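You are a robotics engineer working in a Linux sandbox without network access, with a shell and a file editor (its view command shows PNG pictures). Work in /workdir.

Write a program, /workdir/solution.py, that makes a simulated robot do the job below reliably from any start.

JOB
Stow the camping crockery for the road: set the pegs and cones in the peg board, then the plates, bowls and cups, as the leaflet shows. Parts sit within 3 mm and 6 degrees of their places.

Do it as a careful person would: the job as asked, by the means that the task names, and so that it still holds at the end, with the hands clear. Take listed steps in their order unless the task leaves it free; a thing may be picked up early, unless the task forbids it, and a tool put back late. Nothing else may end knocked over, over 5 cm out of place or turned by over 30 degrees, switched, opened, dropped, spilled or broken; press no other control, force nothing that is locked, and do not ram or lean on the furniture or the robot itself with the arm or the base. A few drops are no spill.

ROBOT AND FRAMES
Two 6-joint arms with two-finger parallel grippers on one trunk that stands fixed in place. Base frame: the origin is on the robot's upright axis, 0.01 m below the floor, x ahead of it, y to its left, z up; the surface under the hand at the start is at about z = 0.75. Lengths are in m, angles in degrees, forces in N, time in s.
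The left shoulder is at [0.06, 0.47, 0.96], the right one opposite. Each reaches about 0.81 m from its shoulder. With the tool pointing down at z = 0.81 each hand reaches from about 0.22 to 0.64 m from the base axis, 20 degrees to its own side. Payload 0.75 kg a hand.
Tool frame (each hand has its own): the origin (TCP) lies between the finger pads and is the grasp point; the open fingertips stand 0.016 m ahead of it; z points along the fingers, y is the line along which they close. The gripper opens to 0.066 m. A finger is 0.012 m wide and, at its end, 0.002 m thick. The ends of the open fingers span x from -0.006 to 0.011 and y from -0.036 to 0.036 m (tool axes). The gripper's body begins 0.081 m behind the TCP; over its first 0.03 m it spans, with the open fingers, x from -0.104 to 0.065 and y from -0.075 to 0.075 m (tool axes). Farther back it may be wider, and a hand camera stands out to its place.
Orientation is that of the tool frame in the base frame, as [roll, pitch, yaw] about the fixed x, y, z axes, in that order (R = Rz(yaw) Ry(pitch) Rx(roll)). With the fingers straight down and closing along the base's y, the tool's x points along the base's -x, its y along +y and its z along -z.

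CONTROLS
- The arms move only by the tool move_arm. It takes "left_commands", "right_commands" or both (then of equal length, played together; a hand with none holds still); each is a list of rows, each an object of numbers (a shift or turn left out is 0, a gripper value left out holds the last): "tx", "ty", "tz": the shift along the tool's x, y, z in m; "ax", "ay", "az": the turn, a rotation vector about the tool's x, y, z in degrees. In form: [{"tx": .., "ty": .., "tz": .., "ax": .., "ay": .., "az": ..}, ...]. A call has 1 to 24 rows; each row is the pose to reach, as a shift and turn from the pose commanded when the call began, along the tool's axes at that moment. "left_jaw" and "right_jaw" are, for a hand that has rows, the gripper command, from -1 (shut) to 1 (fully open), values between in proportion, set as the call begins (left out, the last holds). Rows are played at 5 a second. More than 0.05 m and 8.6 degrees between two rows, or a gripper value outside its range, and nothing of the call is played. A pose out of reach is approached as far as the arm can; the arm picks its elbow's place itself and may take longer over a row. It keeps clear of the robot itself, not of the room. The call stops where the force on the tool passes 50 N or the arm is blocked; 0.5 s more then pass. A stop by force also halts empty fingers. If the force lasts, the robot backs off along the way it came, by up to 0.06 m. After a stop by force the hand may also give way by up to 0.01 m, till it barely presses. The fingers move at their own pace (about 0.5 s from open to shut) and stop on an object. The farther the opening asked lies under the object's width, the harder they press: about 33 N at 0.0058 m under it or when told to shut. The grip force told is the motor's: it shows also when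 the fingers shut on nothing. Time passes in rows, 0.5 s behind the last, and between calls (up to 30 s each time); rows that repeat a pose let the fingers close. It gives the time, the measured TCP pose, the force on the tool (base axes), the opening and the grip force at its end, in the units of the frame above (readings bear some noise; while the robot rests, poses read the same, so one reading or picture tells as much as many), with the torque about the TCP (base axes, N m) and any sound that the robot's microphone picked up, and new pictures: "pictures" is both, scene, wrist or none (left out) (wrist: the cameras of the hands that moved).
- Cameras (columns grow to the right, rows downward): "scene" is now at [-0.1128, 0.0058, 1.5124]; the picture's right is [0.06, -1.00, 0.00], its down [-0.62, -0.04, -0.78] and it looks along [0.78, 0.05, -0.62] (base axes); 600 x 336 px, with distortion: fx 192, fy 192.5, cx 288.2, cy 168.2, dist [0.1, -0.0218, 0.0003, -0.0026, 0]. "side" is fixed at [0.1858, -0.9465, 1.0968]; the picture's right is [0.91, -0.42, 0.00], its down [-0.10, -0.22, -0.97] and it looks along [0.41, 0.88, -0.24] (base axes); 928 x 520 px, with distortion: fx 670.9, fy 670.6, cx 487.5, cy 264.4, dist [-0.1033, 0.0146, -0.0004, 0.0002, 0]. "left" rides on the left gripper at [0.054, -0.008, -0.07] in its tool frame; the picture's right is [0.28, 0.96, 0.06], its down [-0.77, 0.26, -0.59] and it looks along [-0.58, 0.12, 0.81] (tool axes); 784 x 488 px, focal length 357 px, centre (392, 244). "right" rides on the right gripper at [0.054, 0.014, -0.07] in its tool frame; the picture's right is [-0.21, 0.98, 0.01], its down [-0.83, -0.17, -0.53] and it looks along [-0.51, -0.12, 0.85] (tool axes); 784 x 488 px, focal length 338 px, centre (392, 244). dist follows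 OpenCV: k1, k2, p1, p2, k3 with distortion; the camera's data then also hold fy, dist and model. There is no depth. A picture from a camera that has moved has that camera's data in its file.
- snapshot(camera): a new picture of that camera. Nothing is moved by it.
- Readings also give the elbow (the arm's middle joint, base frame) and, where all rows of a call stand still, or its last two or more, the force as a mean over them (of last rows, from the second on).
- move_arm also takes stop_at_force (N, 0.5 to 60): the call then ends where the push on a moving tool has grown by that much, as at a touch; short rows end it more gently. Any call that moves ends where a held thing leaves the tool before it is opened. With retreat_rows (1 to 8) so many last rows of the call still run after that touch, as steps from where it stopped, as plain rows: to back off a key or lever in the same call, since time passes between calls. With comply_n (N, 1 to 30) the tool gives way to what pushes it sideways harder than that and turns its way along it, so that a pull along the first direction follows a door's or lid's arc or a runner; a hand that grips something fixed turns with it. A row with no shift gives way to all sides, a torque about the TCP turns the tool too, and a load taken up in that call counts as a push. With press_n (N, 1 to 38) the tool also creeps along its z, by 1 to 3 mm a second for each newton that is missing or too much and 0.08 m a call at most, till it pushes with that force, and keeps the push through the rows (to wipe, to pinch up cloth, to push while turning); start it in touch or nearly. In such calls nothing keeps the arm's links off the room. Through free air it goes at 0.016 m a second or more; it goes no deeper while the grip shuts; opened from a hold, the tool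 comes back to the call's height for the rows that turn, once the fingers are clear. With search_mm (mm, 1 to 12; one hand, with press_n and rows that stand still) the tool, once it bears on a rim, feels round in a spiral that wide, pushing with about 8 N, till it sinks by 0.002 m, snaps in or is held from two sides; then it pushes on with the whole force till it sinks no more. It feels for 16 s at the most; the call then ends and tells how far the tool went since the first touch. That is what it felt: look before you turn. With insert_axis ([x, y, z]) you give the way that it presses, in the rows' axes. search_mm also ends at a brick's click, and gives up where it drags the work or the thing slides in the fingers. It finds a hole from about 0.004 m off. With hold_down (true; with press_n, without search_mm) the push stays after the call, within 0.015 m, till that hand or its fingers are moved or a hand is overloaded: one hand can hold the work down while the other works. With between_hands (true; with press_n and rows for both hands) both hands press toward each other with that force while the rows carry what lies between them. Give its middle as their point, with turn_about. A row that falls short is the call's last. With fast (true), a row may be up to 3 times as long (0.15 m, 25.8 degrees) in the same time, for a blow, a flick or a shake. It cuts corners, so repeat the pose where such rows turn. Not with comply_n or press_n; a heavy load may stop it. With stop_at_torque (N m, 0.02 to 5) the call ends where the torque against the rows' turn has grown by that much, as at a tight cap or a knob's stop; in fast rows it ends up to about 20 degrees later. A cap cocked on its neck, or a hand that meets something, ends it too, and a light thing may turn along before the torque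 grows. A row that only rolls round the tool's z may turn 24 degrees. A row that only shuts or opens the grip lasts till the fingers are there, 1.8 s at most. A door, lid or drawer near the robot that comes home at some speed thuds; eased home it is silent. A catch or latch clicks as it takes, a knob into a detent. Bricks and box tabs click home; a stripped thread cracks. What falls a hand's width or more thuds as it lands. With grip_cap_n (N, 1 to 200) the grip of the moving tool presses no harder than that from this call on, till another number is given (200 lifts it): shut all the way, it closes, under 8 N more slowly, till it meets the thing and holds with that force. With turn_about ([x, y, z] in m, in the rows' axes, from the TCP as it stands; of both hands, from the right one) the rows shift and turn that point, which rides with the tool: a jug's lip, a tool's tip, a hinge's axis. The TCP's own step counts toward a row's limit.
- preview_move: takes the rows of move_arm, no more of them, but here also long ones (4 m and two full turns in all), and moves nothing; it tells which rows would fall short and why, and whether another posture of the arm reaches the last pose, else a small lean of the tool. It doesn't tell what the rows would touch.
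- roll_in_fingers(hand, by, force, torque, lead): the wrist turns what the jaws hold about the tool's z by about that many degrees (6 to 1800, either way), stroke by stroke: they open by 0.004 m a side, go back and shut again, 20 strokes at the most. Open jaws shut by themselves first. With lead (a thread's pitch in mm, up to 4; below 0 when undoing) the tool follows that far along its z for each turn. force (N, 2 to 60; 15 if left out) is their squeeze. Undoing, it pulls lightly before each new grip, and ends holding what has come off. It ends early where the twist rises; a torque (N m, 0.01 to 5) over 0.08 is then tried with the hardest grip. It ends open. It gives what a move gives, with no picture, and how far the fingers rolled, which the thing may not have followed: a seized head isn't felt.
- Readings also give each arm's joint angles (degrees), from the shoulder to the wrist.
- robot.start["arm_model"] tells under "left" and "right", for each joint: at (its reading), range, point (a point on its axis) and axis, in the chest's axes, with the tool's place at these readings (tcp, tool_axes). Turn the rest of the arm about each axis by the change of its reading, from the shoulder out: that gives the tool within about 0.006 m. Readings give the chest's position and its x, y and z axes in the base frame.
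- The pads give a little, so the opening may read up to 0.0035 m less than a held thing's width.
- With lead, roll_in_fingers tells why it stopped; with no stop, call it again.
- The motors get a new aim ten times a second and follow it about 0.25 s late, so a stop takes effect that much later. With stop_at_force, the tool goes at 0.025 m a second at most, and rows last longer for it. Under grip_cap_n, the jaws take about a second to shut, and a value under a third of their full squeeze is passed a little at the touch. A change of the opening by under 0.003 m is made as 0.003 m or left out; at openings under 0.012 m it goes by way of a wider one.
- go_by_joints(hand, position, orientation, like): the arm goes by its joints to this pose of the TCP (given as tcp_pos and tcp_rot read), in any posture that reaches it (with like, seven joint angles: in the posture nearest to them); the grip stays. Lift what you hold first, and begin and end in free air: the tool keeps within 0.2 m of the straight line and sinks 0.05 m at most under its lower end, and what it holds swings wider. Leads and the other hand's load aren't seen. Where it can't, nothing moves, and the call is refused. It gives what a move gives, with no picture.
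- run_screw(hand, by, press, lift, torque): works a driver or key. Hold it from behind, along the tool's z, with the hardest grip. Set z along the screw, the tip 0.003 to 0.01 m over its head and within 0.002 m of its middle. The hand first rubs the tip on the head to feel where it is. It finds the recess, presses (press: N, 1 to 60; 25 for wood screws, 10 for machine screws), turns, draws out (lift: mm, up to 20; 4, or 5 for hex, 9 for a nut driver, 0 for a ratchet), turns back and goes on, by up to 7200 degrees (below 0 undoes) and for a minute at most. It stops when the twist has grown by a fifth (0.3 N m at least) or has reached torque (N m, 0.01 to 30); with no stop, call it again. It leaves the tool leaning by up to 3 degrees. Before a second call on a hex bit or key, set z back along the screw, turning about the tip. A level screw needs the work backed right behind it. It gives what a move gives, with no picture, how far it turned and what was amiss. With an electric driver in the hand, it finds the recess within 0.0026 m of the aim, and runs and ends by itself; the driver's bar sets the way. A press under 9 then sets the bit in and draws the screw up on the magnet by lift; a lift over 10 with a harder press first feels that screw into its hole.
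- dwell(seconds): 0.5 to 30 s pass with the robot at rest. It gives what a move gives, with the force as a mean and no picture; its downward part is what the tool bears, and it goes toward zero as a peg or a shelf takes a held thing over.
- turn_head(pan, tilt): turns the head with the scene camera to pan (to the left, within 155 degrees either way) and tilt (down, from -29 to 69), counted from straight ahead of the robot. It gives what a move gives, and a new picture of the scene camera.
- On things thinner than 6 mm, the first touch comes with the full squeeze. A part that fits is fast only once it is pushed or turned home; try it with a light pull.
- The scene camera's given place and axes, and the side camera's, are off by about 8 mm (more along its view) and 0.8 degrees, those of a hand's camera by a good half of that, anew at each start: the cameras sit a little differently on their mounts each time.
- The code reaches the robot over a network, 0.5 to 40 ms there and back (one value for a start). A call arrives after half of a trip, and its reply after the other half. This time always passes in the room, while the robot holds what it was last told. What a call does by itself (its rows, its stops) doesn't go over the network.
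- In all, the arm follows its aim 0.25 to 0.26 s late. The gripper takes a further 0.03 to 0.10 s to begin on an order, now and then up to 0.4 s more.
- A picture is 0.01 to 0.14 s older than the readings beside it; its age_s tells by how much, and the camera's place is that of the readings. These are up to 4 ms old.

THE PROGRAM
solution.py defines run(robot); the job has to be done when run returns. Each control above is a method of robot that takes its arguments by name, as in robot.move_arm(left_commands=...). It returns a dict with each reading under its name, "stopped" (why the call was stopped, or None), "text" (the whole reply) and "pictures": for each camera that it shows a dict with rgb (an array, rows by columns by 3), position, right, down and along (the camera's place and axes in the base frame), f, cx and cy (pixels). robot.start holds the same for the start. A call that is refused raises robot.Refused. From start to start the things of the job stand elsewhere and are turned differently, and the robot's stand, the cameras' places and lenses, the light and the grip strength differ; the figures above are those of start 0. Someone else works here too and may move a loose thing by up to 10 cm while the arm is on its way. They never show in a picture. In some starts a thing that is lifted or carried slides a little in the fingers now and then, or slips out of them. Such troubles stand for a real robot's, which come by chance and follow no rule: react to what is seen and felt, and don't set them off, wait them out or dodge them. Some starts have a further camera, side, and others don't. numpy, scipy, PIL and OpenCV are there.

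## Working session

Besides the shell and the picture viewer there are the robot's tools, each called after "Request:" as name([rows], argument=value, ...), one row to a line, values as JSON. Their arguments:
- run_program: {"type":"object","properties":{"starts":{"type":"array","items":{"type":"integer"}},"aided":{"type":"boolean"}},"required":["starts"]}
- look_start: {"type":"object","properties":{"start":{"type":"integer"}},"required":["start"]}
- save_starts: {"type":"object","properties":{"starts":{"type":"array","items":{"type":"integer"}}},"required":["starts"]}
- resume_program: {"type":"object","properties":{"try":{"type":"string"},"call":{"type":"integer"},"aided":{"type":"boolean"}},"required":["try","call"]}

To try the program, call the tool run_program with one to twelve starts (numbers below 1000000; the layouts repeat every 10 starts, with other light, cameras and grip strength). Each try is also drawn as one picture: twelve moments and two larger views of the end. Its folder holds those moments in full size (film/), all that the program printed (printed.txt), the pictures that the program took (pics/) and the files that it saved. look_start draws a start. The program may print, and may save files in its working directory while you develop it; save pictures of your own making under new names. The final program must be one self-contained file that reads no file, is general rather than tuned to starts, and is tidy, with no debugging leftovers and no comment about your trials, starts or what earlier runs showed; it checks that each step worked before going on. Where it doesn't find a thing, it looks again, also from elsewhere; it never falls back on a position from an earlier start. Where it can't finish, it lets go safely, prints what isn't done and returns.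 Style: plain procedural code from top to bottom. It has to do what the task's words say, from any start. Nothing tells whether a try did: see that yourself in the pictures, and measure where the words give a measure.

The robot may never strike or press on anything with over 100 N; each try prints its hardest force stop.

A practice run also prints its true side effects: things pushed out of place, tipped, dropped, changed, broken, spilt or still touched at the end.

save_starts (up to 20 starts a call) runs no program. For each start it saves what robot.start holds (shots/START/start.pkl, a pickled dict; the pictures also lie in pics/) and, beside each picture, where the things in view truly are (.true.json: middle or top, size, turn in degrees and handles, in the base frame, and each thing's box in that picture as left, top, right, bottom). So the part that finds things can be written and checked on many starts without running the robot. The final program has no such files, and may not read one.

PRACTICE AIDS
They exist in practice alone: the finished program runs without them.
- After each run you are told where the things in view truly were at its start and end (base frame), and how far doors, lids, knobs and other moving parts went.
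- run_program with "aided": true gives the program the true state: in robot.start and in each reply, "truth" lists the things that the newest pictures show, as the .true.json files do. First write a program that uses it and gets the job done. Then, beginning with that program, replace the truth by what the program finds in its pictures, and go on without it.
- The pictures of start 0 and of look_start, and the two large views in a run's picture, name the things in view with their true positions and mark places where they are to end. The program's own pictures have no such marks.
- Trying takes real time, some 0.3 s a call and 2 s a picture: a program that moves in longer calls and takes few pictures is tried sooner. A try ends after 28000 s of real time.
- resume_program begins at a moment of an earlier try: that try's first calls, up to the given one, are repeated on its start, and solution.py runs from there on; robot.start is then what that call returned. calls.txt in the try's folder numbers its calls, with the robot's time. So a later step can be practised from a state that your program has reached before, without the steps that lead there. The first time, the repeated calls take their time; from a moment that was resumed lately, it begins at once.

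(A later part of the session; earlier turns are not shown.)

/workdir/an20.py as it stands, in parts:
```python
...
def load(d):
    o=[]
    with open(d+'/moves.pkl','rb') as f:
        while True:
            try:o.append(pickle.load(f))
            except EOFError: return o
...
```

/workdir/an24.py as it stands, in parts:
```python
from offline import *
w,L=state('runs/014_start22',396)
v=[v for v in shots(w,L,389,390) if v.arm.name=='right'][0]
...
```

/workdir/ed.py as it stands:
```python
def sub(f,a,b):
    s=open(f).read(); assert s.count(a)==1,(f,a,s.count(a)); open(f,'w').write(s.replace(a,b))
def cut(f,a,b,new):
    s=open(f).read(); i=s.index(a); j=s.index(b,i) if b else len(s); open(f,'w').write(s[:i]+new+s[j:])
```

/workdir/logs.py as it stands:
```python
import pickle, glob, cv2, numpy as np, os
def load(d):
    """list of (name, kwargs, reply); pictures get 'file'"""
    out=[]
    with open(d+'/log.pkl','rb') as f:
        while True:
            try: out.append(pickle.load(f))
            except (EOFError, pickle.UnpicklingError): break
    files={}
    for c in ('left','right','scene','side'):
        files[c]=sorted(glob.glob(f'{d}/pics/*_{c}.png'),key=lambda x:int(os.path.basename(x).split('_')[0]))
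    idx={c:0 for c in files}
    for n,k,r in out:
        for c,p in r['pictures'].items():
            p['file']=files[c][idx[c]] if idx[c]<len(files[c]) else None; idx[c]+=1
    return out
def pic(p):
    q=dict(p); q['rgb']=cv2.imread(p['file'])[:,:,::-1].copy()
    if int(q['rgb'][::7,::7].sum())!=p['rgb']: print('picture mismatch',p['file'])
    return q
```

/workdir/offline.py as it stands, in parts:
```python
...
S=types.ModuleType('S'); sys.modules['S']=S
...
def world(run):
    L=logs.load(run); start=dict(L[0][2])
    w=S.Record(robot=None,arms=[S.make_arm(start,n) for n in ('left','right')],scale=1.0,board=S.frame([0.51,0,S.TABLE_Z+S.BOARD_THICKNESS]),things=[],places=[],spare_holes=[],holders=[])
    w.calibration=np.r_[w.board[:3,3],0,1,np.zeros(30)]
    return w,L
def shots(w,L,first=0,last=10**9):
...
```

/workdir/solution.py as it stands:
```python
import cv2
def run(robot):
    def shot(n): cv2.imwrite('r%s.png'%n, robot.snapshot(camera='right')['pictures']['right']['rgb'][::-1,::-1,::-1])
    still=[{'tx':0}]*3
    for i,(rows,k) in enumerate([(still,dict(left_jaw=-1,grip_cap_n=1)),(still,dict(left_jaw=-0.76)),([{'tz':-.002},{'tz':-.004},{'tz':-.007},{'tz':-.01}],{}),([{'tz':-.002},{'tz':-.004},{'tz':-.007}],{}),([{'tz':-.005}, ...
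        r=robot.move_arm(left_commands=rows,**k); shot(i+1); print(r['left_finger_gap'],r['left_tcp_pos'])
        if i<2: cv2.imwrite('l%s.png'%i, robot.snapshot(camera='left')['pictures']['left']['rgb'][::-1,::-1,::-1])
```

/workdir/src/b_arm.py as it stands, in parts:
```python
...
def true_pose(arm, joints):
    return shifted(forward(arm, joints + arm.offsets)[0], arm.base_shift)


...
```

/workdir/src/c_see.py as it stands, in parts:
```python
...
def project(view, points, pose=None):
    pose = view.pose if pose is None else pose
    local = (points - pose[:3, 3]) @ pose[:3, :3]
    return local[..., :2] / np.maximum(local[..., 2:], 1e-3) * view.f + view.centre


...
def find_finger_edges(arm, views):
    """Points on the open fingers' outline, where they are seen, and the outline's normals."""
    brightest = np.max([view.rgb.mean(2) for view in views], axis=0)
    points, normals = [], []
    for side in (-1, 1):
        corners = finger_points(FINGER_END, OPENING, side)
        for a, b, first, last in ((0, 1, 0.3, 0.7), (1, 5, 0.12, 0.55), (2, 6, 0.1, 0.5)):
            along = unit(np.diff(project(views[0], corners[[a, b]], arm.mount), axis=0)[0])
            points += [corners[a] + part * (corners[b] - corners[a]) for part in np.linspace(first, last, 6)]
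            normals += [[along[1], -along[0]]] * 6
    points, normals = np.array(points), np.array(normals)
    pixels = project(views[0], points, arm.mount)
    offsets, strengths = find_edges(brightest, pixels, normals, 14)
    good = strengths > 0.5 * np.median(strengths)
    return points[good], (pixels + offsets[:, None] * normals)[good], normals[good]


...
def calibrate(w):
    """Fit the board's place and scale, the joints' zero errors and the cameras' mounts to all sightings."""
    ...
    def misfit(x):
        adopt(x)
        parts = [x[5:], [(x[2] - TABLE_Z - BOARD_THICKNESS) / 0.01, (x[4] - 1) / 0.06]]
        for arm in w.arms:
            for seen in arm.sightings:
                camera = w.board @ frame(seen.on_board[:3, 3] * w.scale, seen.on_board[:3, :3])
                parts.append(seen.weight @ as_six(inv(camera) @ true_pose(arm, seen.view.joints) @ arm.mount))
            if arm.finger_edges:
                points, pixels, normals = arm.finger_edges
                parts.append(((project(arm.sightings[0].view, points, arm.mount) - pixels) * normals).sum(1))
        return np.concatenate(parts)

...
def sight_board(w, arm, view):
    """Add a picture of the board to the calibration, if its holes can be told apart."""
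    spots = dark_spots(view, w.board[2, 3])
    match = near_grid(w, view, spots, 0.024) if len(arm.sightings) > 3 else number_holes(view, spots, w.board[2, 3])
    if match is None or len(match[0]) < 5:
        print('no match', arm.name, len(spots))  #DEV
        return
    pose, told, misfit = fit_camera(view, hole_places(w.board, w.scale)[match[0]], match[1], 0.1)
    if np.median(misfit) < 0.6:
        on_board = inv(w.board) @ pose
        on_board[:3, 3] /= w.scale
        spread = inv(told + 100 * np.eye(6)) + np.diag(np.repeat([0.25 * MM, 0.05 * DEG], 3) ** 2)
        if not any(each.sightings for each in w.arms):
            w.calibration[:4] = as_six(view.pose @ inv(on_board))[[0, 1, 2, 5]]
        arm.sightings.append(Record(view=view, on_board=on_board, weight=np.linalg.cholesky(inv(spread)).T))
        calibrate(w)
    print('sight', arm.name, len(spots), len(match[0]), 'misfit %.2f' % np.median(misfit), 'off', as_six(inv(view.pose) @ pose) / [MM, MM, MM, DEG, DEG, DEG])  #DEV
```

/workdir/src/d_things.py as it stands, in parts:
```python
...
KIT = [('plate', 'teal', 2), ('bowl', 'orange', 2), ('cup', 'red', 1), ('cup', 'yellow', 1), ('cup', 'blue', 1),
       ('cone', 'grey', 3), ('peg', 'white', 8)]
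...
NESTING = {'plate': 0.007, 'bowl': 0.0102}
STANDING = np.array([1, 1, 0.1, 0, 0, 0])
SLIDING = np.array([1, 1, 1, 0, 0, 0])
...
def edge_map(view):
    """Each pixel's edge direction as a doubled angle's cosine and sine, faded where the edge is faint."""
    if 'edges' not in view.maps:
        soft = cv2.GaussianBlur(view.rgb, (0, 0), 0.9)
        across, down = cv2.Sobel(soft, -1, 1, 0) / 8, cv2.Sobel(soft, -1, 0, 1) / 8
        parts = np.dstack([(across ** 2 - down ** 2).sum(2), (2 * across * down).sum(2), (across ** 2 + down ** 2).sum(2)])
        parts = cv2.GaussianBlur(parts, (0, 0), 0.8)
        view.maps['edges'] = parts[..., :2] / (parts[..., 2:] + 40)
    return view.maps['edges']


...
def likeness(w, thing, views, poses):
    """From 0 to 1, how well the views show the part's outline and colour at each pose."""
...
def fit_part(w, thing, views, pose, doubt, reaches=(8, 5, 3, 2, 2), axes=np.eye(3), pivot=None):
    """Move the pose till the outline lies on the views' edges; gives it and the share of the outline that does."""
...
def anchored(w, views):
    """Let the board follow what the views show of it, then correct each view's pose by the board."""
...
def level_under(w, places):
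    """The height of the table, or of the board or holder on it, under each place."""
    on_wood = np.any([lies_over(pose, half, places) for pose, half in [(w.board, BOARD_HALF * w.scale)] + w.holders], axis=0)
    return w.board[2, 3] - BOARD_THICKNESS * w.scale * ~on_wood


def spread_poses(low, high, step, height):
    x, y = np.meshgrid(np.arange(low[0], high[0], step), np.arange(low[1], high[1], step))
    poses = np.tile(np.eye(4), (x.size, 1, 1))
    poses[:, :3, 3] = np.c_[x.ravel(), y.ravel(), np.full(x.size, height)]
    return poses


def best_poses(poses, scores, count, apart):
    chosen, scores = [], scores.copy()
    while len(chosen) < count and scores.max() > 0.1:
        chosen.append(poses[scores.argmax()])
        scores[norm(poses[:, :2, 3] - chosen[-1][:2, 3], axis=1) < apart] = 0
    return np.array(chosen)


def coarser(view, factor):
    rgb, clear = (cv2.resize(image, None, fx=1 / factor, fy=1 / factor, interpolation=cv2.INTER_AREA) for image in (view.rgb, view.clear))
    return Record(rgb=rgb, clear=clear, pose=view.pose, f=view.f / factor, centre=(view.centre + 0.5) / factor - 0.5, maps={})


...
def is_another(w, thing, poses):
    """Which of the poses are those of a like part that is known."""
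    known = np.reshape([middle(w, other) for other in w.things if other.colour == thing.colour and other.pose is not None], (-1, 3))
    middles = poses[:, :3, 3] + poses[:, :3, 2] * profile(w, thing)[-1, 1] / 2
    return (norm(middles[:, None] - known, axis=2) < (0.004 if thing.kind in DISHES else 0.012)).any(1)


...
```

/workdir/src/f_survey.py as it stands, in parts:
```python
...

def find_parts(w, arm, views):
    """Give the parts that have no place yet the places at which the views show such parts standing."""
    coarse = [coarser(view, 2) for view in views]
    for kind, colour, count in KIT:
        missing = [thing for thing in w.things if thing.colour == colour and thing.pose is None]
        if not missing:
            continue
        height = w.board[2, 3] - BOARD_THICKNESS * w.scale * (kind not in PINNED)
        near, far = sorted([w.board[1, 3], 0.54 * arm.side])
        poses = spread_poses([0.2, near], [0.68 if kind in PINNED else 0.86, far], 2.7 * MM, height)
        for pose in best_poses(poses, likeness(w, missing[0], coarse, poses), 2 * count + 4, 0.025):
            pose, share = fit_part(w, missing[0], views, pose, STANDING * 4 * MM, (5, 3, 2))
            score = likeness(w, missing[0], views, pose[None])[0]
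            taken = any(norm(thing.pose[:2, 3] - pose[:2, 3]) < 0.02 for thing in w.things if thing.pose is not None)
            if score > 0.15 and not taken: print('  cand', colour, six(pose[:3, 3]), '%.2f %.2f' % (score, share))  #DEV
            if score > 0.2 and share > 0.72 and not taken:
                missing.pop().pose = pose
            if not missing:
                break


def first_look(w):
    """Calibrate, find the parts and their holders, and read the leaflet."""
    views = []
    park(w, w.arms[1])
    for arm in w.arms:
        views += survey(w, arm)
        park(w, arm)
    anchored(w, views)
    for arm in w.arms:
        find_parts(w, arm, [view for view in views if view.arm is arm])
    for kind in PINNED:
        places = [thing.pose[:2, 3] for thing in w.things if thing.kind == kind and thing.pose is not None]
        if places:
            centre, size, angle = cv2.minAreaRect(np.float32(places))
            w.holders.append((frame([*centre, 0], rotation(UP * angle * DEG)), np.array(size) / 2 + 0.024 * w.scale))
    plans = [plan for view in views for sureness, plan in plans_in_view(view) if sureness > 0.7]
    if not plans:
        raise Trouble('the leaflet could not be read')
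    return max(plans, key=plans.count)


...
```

```bash
cd /workdir && cat > an25.py <<'E'
from offline import *
import io,contextlib
for run,pegs in (('23',[(.384,.283),(.388,.241),(.425,.287),(.43,.246),(.467,.292),(.471,.25),(.508,.296),(.513,.255)]),('25',[(.394,.275),(.396,.228),(.441,.277),(.444,.23),(.488,.28),(.491,.233),(.535,.283),(.538,.235)])):
    with contextlib.redirect_stdout(io.StringIO()):
        w,L=world('runs/014_start'+run); V=[]
        for v in shots(w,L,0,40):
            if v.arm.name=='left' and len(V)<8: V.append(v); S.sight_board(w,v.arm,v)
        S.anchored(w,V)
    t=S.Record(kind='peg',colour='white',pose=None,holder=None,place=None); C=[S.coarser(v,2) for v in V]
    P=S.spread_poses([.2,w.board[1,3]],[.68,.54],.0027,w.board[2,3]); A=S.likeness(w,t,V,P); B=S.likeness(w,t,C,P)
    for p in pegs:
        near=np.linalg.norm(P[:,:2,3]-p,axis=1)<.012
        q=S.spread_poses(np.subtract(p,.006),np.add(p,.006),.0004,w.board[2,3]); a=S.likeness(w,t,V,q); b=S.likeness(w,t,C,q)
        best=P[near][B[near].argmax()]
        print(p,'fine max %.2f grid %.2f  coarse max %.2f grid %.2f'%(a.max(),A[near].max(),b.max(),B[near].max()),S.six(best[:2,3]-q[a.argmax(),:2,3]),S.fit_part(w,t,V,best,S.STANDING*.004,(5,3,2))[1])
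    print([(S.six(p[:2,3]).round().astype(int).tolist(),round(S.likeness(w,t,C,p[None])[0],2)) for p in S.best_poses(P,B,12,.025)])
E
python3 an25.py; grep -h '  check' runs/014_start2[02]/out.txt | awk '$NF<0.85 || $(NF-1)>1.0 || /teal/'
```

```text
(0.384, 0.283) fine max 0.45 grid 0.44  coarse max 0.38 grid 0.37 [ 0.1 -1.7] 0.8601823708206687
(0.388, 0.241) fine max 0.26 grid 0.15  coarse max 0.18 grid 0.15 [-1.6 -4.1] 0.7298701298701299
(0.425, 0.287) fine max 0.46 grid 0.29  coarse max 0.34 grid 0.29 [ 1.5 -1.5] 0.96398891966759
(0.43, 0.246) fine max 0.34 grid 0.33  coarse max 0.28 grid 0.27 [ 0.  -0.6] 0.9115384615384615
(0.467, 0.292) fine max 0.40 grid 0.37  coarse max 0.31 grid 0.30 [ 0.4 -0.3] 0.9312169312169312
(0.471, 0.25) fine max 0.32 grid 0.23  coarse max 0.25 grid 0.23 [1.4 0.4] 0.8945233265720081
(0.508, 0.296) fine max 0.36 grid 0.30  coarse max 0.26 grid 0.25 [-0.5  0.7] 0.9137168141592921
(0.513, 0.255) fine max 0.40 grid 0.30  coarse max 0.26 grid 0.25 [0.3 1.6] 0.9070796460176991
[([389, 508], np.float64(0.37)), ([381, 281], np.float64(0.37)), ([432, 367], np.float64(0.32)), ([465, 292], np.float64(0.3)), ([424, 286], np.float64(0.29)), ([427, 246], np.float64(0.27)), ([578, 262], np.float64(0.25)), ([510, 257], np.float64(0.25)), ([505, 297], np.float64(0.25)), ([405, 535], np.float64(0.24)), ([373, 254], np.float64(0.23)), ([470, 251], np.float64(0.23))]
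(0.394, 0.275) fine max 0.16 grid 0.25  coarse max 0.18 grid 0.22 [ 8.5 -8.5] 0.6416382252559727
(0.396, 0.228) fine max 0.17 grid 0.15  coarse max 0.19 grid 0.23 [-12.5  -2.9] 0.584070796460177
(0.441, 0.277) fine max 0.16 grid 0.18  coarse max 0.20 grid 0.22 [ 11.  -10.1] 0.40331491712707185
(0.444, 0.23) fine max 0.12 grid 0.17  coarse max 0.14 grid 0.18 [12.7 -4.5] 0.4260355029585799
(0.488, 0.28) fine max 0.16 grid 0.19  coarse max 0.20 grid 0.24 [ 7.8 -7.6] 0.5353982300884956
(0.491, 0.233) fine max 0.12 grid 0.13  coarse max 0.12 grid 0.15 [-3.5 -3.2] 0.5575221238938053
(0.535, 0.283) fine max 0.13 grid 0.15  coarse max 0.16 grid 0.17 [-5.6 -4.6] 0.5864077669902913
(0.538, 0.235) fine max 0.07 grid 0.13  coarse max 0.09 grid 0.12 [1.2 9.6] 0.45030425963488846
[([443, 210], np.float64(0.46)), ([343, 367], np.float64(0.42)), ([443, 259], np.float64(0.41)), ([394, 208], np.float64(0.4)), ([489, 259], np.float64(0.39)), ([489, 210], np.float64(0.38)), ([394, 256], np.float64(0.33)), ([402, 472], np.float64(0.31)), ([535, 259], np.float64(0.31)), ([443, 324], np.float64(0.3)), ([416, 310], np.float64(0.26)), ([508, 280], np.float64(0.26))]
  check teal (1, 2) 3 [ 1.6  0.4 -0.3] lean 0.3 0.95
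  check teal (1, 2) 3 [1.2 0.2 0.4] lean 1.0 0.91
  check teal (1, 2) 3 [ 2.5  1.1 -1.5] lean 0.6 0.87
```

```bash
cd /workdir && python3 - <<'E'
from ed import *
d='src/d_things.py'; g='src/g_handle.py'; f='src/f_survey.py'
cut(f,'def find_parts(','def first_look(','''def find_standing(w, views, low, high):
    """Give the parts that are missing the poses, between two corners, at which the views show such parts standing."""
    coarse = [coarser(view, 2) for view in views]
    for kind, colour, count in KIT:
        missing = [thing for thing in w.things if thing.colour == colour and thing.pose is None]
        if not missing:
            continue
        poses = spread_poses(low, high, 2.7 * MM, w.board[2, 3])
        if kind not in PINNED:
            poses[:, 2, 3] = level_under(w, poses[:, :3, 3])
        for pose in best_poses(poses, likeness(w, missing[0], coarse, poses), 4 * count + 4, 0.012):
            if missing and not is_another(w, missing[0], pose[None])[0]:
                near = spread_poses(pose[:2, 3] - 5 * MM, pose[:2, 3] + 5 * MM, 0.9 * MM, pose[2, 3])
                pose, share = fit_part(w, missing[0], views, near[likeness(w, missing[0], views, near).argmax()], STANDING * 3 * MM, (3, 2))
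                score = likeness(w, missing[0], views, pose[None])[0]
                if score > 0.15: print('  cand', colour, six(pose[:3, 3]), '%.2f %.2f' % (score, share))  #DEV
                if score > 0.25 and share > 0.76 and not is_another(w, missing[0], pose[None])[0]:
                    missing.pop().pose = pose


''')
sub(f,"        find_parts(w, arm, [view for view in views if view.arm is arm])\n","""        right, left = sorted([w.board[1, 3], 0.54 * arm.side])
        find_standing(w, [view for view in views if view.arm is arm], [0.2, right], [0.86, left])
""")
sub(d,"(parts[..., 2:] + 40)","(parts[..., 2:] + FAINT)")
sub(d,"STANDING = ","FAINT = 15\nSTANDING = ")
sub('src/c_see.py',"arm.sightings.append(Record(view=view, on_board","arm.sightings.append(Record(joints=view.joints, on_board")
sub('src/c_see.py',"true_pose(arm, seen.view.joints)","true_pose(arm, seen.joints)")
sub('src/c_see.py',"points, pixels, normals = arm.finger_edges\n                parts.append(((project(arm.sightings[0].view, points","lens, points, pixels, normals = arm.finger_edges\n                parts.append(((project(lens, points")
sub('src/c_see.py',"    return points[good], (pixels","    return Record(f=views[0].f, centre=views[0].centre), points[good], (pixels")
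sub('src/c_see.py','''"""Points on the open fingers' outline,''','''"""The camera's lens, points on the open fingers' outline,''')
E
cat > reg.py <<'E'
from offline import *
import io,contextlib,time,resource,gc
def cached(run):
    f='v/sv_%s.pkl'%run[5:]
    if not os.path.exists(f):
        w,L=world(run); V={'left':[],'right':[]}
        for v in shots(w,L,0,40):
            arm=v.arm
            if len(V[arm.name])==8: continue
            V[arm.name].append(v); S.sight_board(w,arm,v)
            if len(V[arm.name])==8:
                for _ in range(2): arm.finger_edges=S.find_finger_edges(arm,V[arm.name]); S.calibrate(w)
        for v in V['left']+V['right']: v.rgb=v.rgb.astype(np.uint8)
        pickle.dump((w,V),open(f,'wb'))
    w,V=pickle.load(open(f,'rb'))
    for v in V['left']+V['right']: v.rgb=v.rgb.astype(np.float32)
    w.things=[S.Record(kind=k,colour=c,pose=None,holder=None,place=None) for k,c,n in S.KIT for _ in range(n)]
    return w,V
if __name__=='__main__':
  exec(os.environ.get('SET',''))
  for run in sorted(sum((glob.glob('runs/%s'%a) for a in sys.argv[1:]),[])):
    o=io.StringIO(); gc.collect()
    with contextlib.redirect_stdout(o):
        w,V=cached(run); t0=time.time()
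        if len(V['right'])<8: continue
        for arm in w.arms:
            r,l=sorted([w.board[1,3],.54*arm.side]); S.find_standing(w,S.anchored(w,V[arm.name]),[.2,r],[.86,l])
    C=[(l.split()[1][0],float(l.split()[-2]),float(l.split()[-1])) for l in o.getvalue().split('\n') if 'cand' in l]
    T=[c for c in C if c[1]>.25 and c[2]>.76]; F=[c for c in C if c not in T]
    print(run[-2:],[t.colour for t in w.things if t.pose is None],'low',*min(T,key=lambda c:c[1]),*min(T,key=lambda c:c[2]),'false',*max(F,key=lambda c:c[2],default=[0]),'%.0fs'%(time.time()-t0))
  print(resource.getrusage(resource.RUSAGE_SELF).ru_maxrss/1e3)
E
python3 reg.py '014*' > v/r14.txt & python3 reg.py '013*' > v/r13.txt; wait; cat v/r14.txt v/r13.txt
```

```text
20 [] low w 0.51 0.94 o 0.62 0.85 false w 0.29 0.51 11s
21 [] low o 0.55 0.93 t 0.69 0.91 false g 0.17 0.78 9s
22 ['white'] low w 0.52 0.96 w 0.55 0.89 false g 0.21 0.66 15s
23 ['white'] low w 0.42 0.91 o 0.63 0.82 false w 0.24 0.66 14s
24 ['white'] low w 0.53 0.83 w 0.53 0.83 false w 0.29 0.68 14s
25 ['white'] low w 0.52 0.95 t 0.59 0.86 false g 0.2 0.68 13s
26 [] low w 0.55 0.97 o 0.71 0.91 false g 0.23 0.79 11s
27 [] low w 0.61 0.99 t 0.69 0.89 false o 0.16 0.4 11s
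28 [] low b 0.53 0.97 t 0.73 0.93 false g 0.16 0.68 11s
29 [] low w 0.65 0.98 o 0.65 0.92 false g 0.25 0.65 12s
467.36
t1 [] low t 0.52 0.9 o 0.63 0.89 false g 0.23 0.75 11s
11 [] low w 0.47 0.94 t 0.59 0.83 false w 0.37 0.63 11s
12 [] low w 0.48 0.97 w 0.55 0.88 false g 0.22 0.73 11s
17 [] low w 0.46 0.95 o 0.67 0.89 false g 0.17 0.6 12s
19 [] low w 0.52 0.99 o 0.61 0.86 false g 0.27 0.72 12s
t7 [] low o 0.52 0.86 o 0.52 0.86 false o 0.16 0.53 10s
t9 [] low w 0.52 0.95 t 0.71 0.93 false g 0.24 0.82 11s
465.68
```

```bash
cd /workdir && ls && cat build.sh && wc -l src/*.py && ls runs | tail -30
```

```text
__pycache__
an1.py
an10.py
an11.py
an12.py
an13.py
an14.py
an15.py
an16.py
an17.py
an18.py
an19.py
an2.py
an20.py
an21.py
an22.py
an23.py
an24.py
an25.py
an3.py
an4.py
an5.py
an6.py
an7.py
an8.py
an9.py
build.sh
cal.pkl
crop.py
dry.py
ed.py
gaps.py
held.py
logs.py
mont.py
mounts.pkl
offline.py
part.sh
pics
reg.py
rel.py
replay.py
resume.sh
runs
shots
solution.py
src
src_013
start0
strip.py
summ.sh
v
#!/bin/bash
# development build: parts + given main + logging wrapper
cd /workdir; cat src/[a-h]_*.py "$@" src/devlog.py > solution.py; python3 -m py_compile solution.py
   99 src/a_head.py
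  199 src/b_arm.py
  252 src/c_see.py
  322 src/d_things.py
   52 src/devlog.py
  158 src/e_plan.py
   39 src/exp1.py
   55 src/exp2.py
   57 src/exp3.py
   54 src/exp4.py
  165 src/f_survey.py
  283 src/g_handle.py
   63 src/h_job.py
   37 src/t1.py
   54 src/t2.py
   33 src/t3.py
   18 src/t4.py
 1940 total
009_start7
009_start9
010_start2
011_start1
011_start2
011_start7
011_start9
012_start2
013_start1
013_start11
013_start12
013_start17
013_start19
013_start3
013_start7
013_start9
014_start20
014_start21
014_start22
014_start23
014_start24
014_start25
014_start26
014_start27
014_start28
014_start29
015_start22
016_start22
017_start22
018_start22
```

```bash
cd /workdir && cat src/a_*.py src/b_*.py
```

```text
"""Stow the camping crockery: pegs, cones, plates, bowls and cups, as the leaflet shows."""
from itertools import product
from operator import itemgetter
from types import SimpleNamespace as Record

import cv2
import numpy as np
from scipy.optimize import least_squares
from scipy.spatial import cKDTree
from scipy.spatial.transform import Rotation

MM = 0.001
DEG = np.pi / 180
UP = np.array([0.0, 0.0, 1.0])
norm, inv, first_of = np.linalg.norm, np.linalg.inv, itemgetter(0)

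# The kit at its nominal size; its true scale is measured on the board.
TABLE_Z = 0.75
PITCH = 0.055
BOARD_HALF = np.array([0.12, 0.175])
BOARD_THICKNESS = 0.018
HOLE_RADIUS = 0.0043
PIN = 0.0137
PINNED = ('peg', 'cone')
DISHES = ('plate', 'bowl')
HOLES = [(col, row) for row in range(4) for col in range(6)]

# The hand, in the tool frame; a finger's y is counted from its pad.
OPENING = 0.066
HAND_LENGTH = 0.2
REACH = 0.594
FINGER_END = MM * np.array([[8.44, 0.05, 16.26], [-1.53, 0.05, 16.26], [8.44, 1.52, 16.26], [-1.53, 1.52, 16.26],
                            [15.69, 3.33, -20], [-7.89, 3.33, -20], [15.69, 17.61, -20], [-7.89, 17.61, -20]])
FINGER_ROOT = np.r_[FINGER_END[4:], MM * np.array([[33, 7, -55], [33, 30, -55], [-16, 7, -66], [-16, 30, -66]])]


class Trouble(Exception):
    """A step could not be done."""


# ---------------------------------------------------------------- geometry

def unit(v):
    return v / np.maximum(norm(v, axis=-1, keepdims=True), 1e-12)


def rotation(vector):
    return cv2.Rodrigues(np.asarray(vector, float))[0]


def rotation_vector(matrix):
    return Rotation.from_matrix(matrix[:3, :3]).as_rotvec()


def frame(position=(0, 0, 0), axes=np.eye(3)):
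    pose = np.eye(4)
    pose[:3, :3], pose[:3, 3] = axes, position
    return pose


def small_move(six):
    return frame(six[:3], rotation(six[3:]))


def as_six(pose):
    return np.r_[pose[:3, 3], rotation_vector(pose)]


def turn_about(point, vector):
    axes = rotation(vector)
    return frame(point - axes @ point, axes)


def shifted(pose, by):
    return frame(by) @ pose


def transform(pose, points):
    return points @ pose[:3, :3].T + pose[:3, 3]


def heading(angle):
    return np.array([np.cos(angle), np.sin(angle), 0.0])


def tool_pose(position, azimuth, tilt, roll=0.0):
    """Fingers down, then leaning toward the azimuth by tilt and rolled about themselves."""
    return frame(position, rotation(UP * azimuth) @ rotation([0, np.pi - tilt, 0]) @ rotation(UP * roll))


def between(a, b, part):
    turn = rotation(part * rotation_vector(inv(a) @ b))
    return frame(a[:3, 3] + part * (b[:3, 3] - a[:3, 3]), a[:3, :3] @ turn)


def turn_onto(a, b):
    """The shortest rotation vector that takes direction a to direction b."""
    cross = np.cross(a, b)
    return unit(cross) * np.arctan2(norm(cross), a @ b)


# ---------------------------------------------------------------- arms

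JOINTS = [0, 1, 3, 4, 5, 6]
SAG = DEG * np.array([0, -0.95, -0.2, 0, -0.15, 0])
FRICTION = DEG * np.array([0.1, 0.9, 0.3, 0.2, 0.2, 0.2])
LAG_NOISE = DEG * np.array([0.07, 0.2, 0.3, 0.25, 0.2, 0.25])
LAG_DOUBT = DEG * np.array([0.05, 0.25, 0.25, 0.15, 0.2, 0.1, 0.04, 0.2, 0.12, 0.06, 0.08, 0.06])
COMMAND_DOUBT = np.array([0.005, 0.005, 0.008, 0.01, 0.01, 0.01])


def make_arm(start, name):
    model = start['arm_model'][name]
    chest = np.array(start['chest position'])
    arm = Record(name=name, side=1 if name == 'left' else -1,
                 axes=unit(np.array(model['axis'])[JOINTS]), points=np.array(model['point'])[JOINTS] + chest,
                 rest=DEG * np.array(model['at'])[JOINTS], limits=DEG * np.array(model['range'])[JOINTS],
                 tool=frame(model['tcp'] + chest, Rotation.from_matrix(np.array(model['tool_axes']).T).as_matrix()),
                 offsets=np.zeros(6), base_shift=np.zeros(3), lag=np.r_[SAG, FRICTION], way=np.zeros(6),
                 doubt=np.diag(np.r_[COMMAND_DOUBT, LAG_DOUBT] ** 2), held=None, sightings=[], finger_edges=None)
    arm.shoulder = arm.points[1]
    read_arm(arm, start)
    arm.command = shifted(arm.reading, 0.006 * UP)
    arm.mount = arm.given_mount = inv(arm.reading) @ camera_frame(start['pictures'][name])
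    return arm


def forward(arm, joints):
    """The tool's pose, its Jacobian and the joints' places."""
    pose, axes, points = np.eye(4), [], []
    for axis, point, angle in zip(arm.axes, arm.points, joints - arm.rest):
        axes.append(pose[:3, :3] @ axis)
        points.append(transform(pose, point))
        pose = pose @ turn_about(point, axis * angle)
    pose, axes, points = pose @ arm.tool, np.array(axes), np.array(points)
    return pose, np.r_[np.cross(axes, pose[:3, 3] - points).T, axes.T], points


def pose_error(goal, pose):
    return np.r_[goal[:3, 3] - pose[:3, 3], rotation_vector(goal[:3, :3] @ pose[:3, :3].T)]


def true_pose(arm, joints):
    return shifted(forward(arm, joints + arm.offsets)[0], arm.base_shift)


def joints_for(arm, goal, near):
    """The joint readings at which the tool truly stands at the goal; a straight wrist may miss its azimuth."""
    goal, joints = shifted(goal, -arm.base_shift), near
    weights, stay = np.array([1, 1, 1, 0.1, 0.1, 0.003]), np.diag([0, 0, 0, 3e-5, 0, 0])
    for _ in range(40):
        pose, jacobian, _ = forward(arm, joints + arm.offsets)
        weighted = jacobian.T * weights
        step = np.linalg.solve(weighted @ jacobian + stay + 1e-5 * np.eye(6), weighted @ pose_error(goal, pose) + stay @ (near - joints))
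        joints = joints + step * min(1, 0.3 / max(np.abs(step).max(), 1e-9))
        if np.abs(step).max() < 1e-4:
            break
    return joints


def wrist_offset(arm, pose):
    return pose[:3, 3] - HAND_LENGTH * pose[:3, 2] - arm.shoulder - arm.base_shift


def within_reach(arm, pose, reach=REACH):
    """The pose, drawn level toward the shoulder as far as needed."""
    wrist = wrist_offset(arm, pose)
    excess = norm(wrist[:2]) - np.sqrt(max(reach ** 2 - wrist[2] ** 2, 0.04))
    return shifted(pose, -max(excess, 0) * unit(wrist * [1, 1, 0]))


def bearing(arm, point):
    return np.arctan2(*(point - arm.shoulder - arm.base_shift)[1::-1])


def read_arm(arm, reply):
    axes = Rotation.from_euler('xyz', reply[arm.name + '_tcp_rot'], degrees=True).as_matrix()
    arm.reading = frame(reply[arm.name + '_tcp_pos'], axes)
    joints = DEG * np.array(reply[arm.name + '_joint angles'])[JOINTS]
    pose, jacobian, _ = forward(arm, joints)
    weighted = jacobian.T * np.array([30, 30, 30, 1, 1, 1])
    arm.joints = joints + np.linalg.solve(weighted @ jacobian + np.eye(6), weighted @ pose_error(arm.reading, pose))
    arm.pose = true_pose(arm, arm.joints)
    arm.gap, arm.squeeze = reply[arm.name + '_finger_gap'], reply[arm.name + '_gripper_force']
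    arm.force = np.array(reply[arm.name + '_wrist_force'])
    if arm.held:
        arm.held.pose = arm.pose @ arm.grip


def lag_terms(arm, joints, way):
    """The matrix that turns sag and friction into how far each joint's command has to lead it."""
    pose, _, points = forward(arm, joints)
    out = heading(bearing(arm, points[4]))
    weight = np.ones(6)
    weight[1] = np.array([0.8, 1.02, 0.43]) @ (np.array([points[2], points[4], pose[:3, 3]]) - arm.shoulder) @ out
    return np.c_[np.diag(weight), np.diag(weight * way)]


def learn_lag(arm, commanded, moved):
    """Kalman update of the commanded pose, which no reading tells, and of sag and friction."""
    jacobian = forward(arm, commanded)[1]
    terms = lag_terms(arm, arm.joints, arm.way)
    model = np.c_[-np.linalg.solve(jacobian.T @ jacobian + 1e-5 * np.eye(6), jacobian.T), terms][moved]
    surprise = (commanded - arm.joints - terms @ arm.lag)[moved]
    arm.doubt = arm.doubt + np.diag(np.r_[0.02 * COMMAND_DOUBT, 0.2 * LAG_DOUBT[:6], 0.05 * LAG_DOUBT[6:]] ** 2)
    spread = model @ arm.doubt @ model.T + np.diag(LAG_NOISE[moved] ** 2)
    if surprise @ np.linalg.solve(spread, surprise) > 60:
        arm.doubt[:6, :6] += np.diag(COMMAND_DOUBT ** 2)
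        return
    gain = arm.doubt @ model.T @ inv(spread)
    change = gain @ surprise
    arm.doubt = arm.doubt - gain @ model @ arm.doubt
    arm.command = frame(arm.command[:3, 3] + change[:3], rotation(change[3:6]) @ arm.command[:3, :3])
    arm.lag = arm.lag + change[6:]


def lose(thing):
    """Note that a part has to be looked for, beginning where it last was."""
    if thing.holder:
        thing.holder.held = None
    thing.last = thing.pose[:3, 3]
    thing.pose = thing.holder = thing.place = None


def send(w, arm, commands, **options):
    """One call of move_arm through the given commanded poses."""
    rows = [as_six(inv(arm.command) @ command) / [1, 1, 1, DEG, DEG, DEG] for command in commands]
    rows = [dict(zip(('tx', 'ty', 'tz', 'ax', 'ay', 'az'), map(float, row))) for row in rows]
    reply = w.robot.move_arm(**{arm.name + '_commands': rows}, **options)
    for each in w.arms:
        read_arm(each, reply)
    arm.command = commands[-1]
    if 'sound' in reply['text']: print('SOUND', LOG.n, [l for l in reply['text'].split('\n') if 'sound' in l])  #DEV
    dropped = arm.held and arm.gap < 0.4 * arm.held_gap
    if reply['stopped'] or 'out of reach' in reply['text']:
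        print('STOP', LOG.n, reply['stopped'], [v for k, v in reply.items() if 'reach' in k], six([arm.gap]), six(arm.pose[:3, 3]), reply['time_s'])  #DEV
        leading = forward(arm, arm.joints + lag_terms(arm, arm.joints, arm.way) @ arm.lag)[0]
        arm.command = arm.reading if reply['stopped'] else leading
        arm.doubt[:6, :6] += np.diag((2 * COMMAND_DOUBT) ** 2)
    elif not dropped:
        return
    if dropped:
        lose(arm.held)
    raise Trouble('it slipped out of the fingers' if dropped else reply['stopped'] or 'the arm did not get there')


def eased(a, b, pace):
    """Poses from a to b, at most pace apart, that begin and end gently."""
    length = max(norm(b[:3, 3] - a[:3, 3]), min(pace, 0.035) * norm(rotation_vector(inv(a) @ b)) / (6 * DEG), 1e-6)
    count = 1
    while True:
        steps = np.minimum(pace, 0.002 * 2.7 ** np.minimum(np.arange(count) + 0.5, np.arange(count)[::-1]))
        if steps.sum() >= length:
            return [between(a, b, part) for part in np.cumsum(steps) / steps.sum()]
        count += 1


def follow(w, arm, path, free=True):
    """Play a path of joint readings, each joint's command leading by its sag and friction."""
    commands, before = [], arm.joints
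    way0, n0 = arm.way, LOG.n  #DEV
    for index, joints in enumerate(path):
        step = joints - (path[index - 1] if index else before)
        way = np.clip(arm.way + step / (0.02 * DEG), -1, 1)
        slack = [joints - step] if abs(way[1] - arm.way[1]) > 0.5 and np.abs(step).max() < DEG else []
        arm.way = way
        for goal in slack + [joints]:
            commanded = goal + lag_terms(arm, goal, way) @ arm.lag
            last, command = commands[-1] if commands else arm.command, forward(arm, commanded)[0]
            change = as_six(inv(last) @ command)
            parts = int(max(norm(change[:3]) / 0.048, norm(change[3:]) / (8 * DEG))) + 1
            commands += [between(last, command, (k + 1) / parts) for k in range(parts)]
    for first in range(0, len(commands), 24):
        send(w, arm, commands[first:first + 24])
    _pk.dump((n0, LOG.n, arm.name, before, np.array(path), arm.joints, way0, arm.way, arm.lag, commanded, free, forward(arm, arm.joints)[1], bool(arm.held)), open('moves.pkl', 'ab'))  #DEV
    moved = (np.abs(arm.way) > 0.99) & (np.abs(np.array(path) - before).max(0) > 0.1 * DEG)
    if free and moved.any():
        learn_lag(arm, commanded, moved)


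def line_path(arm, joints, goal, pace=0.03):
    path = [joints]
    for step in eased(true_pose(arm, joints), goal, pace):
        path.append(joints_for(arm, within_reach(arm, step, REACH + 0.006), path[-1]))
    return path[1:]


def move(w, arm, *goals, pace=0.03, **options):
    """Take the tool in straight lines through the goals."""
    path = [arm.joints]
    for goal in goals:
        path += line_path(arm, path[-1], goal, pace)
    follow(w, arm, path[1:], **options)


def set_jaw(w, arm, opening, rows=3, **options):
    jaw = float(np.clip(2 * opening / OPENING - 1, -1, 1))
    send(w, arm, [arm.command] * rows, **{arm.name + '_jaw': jaw}, **options)
```

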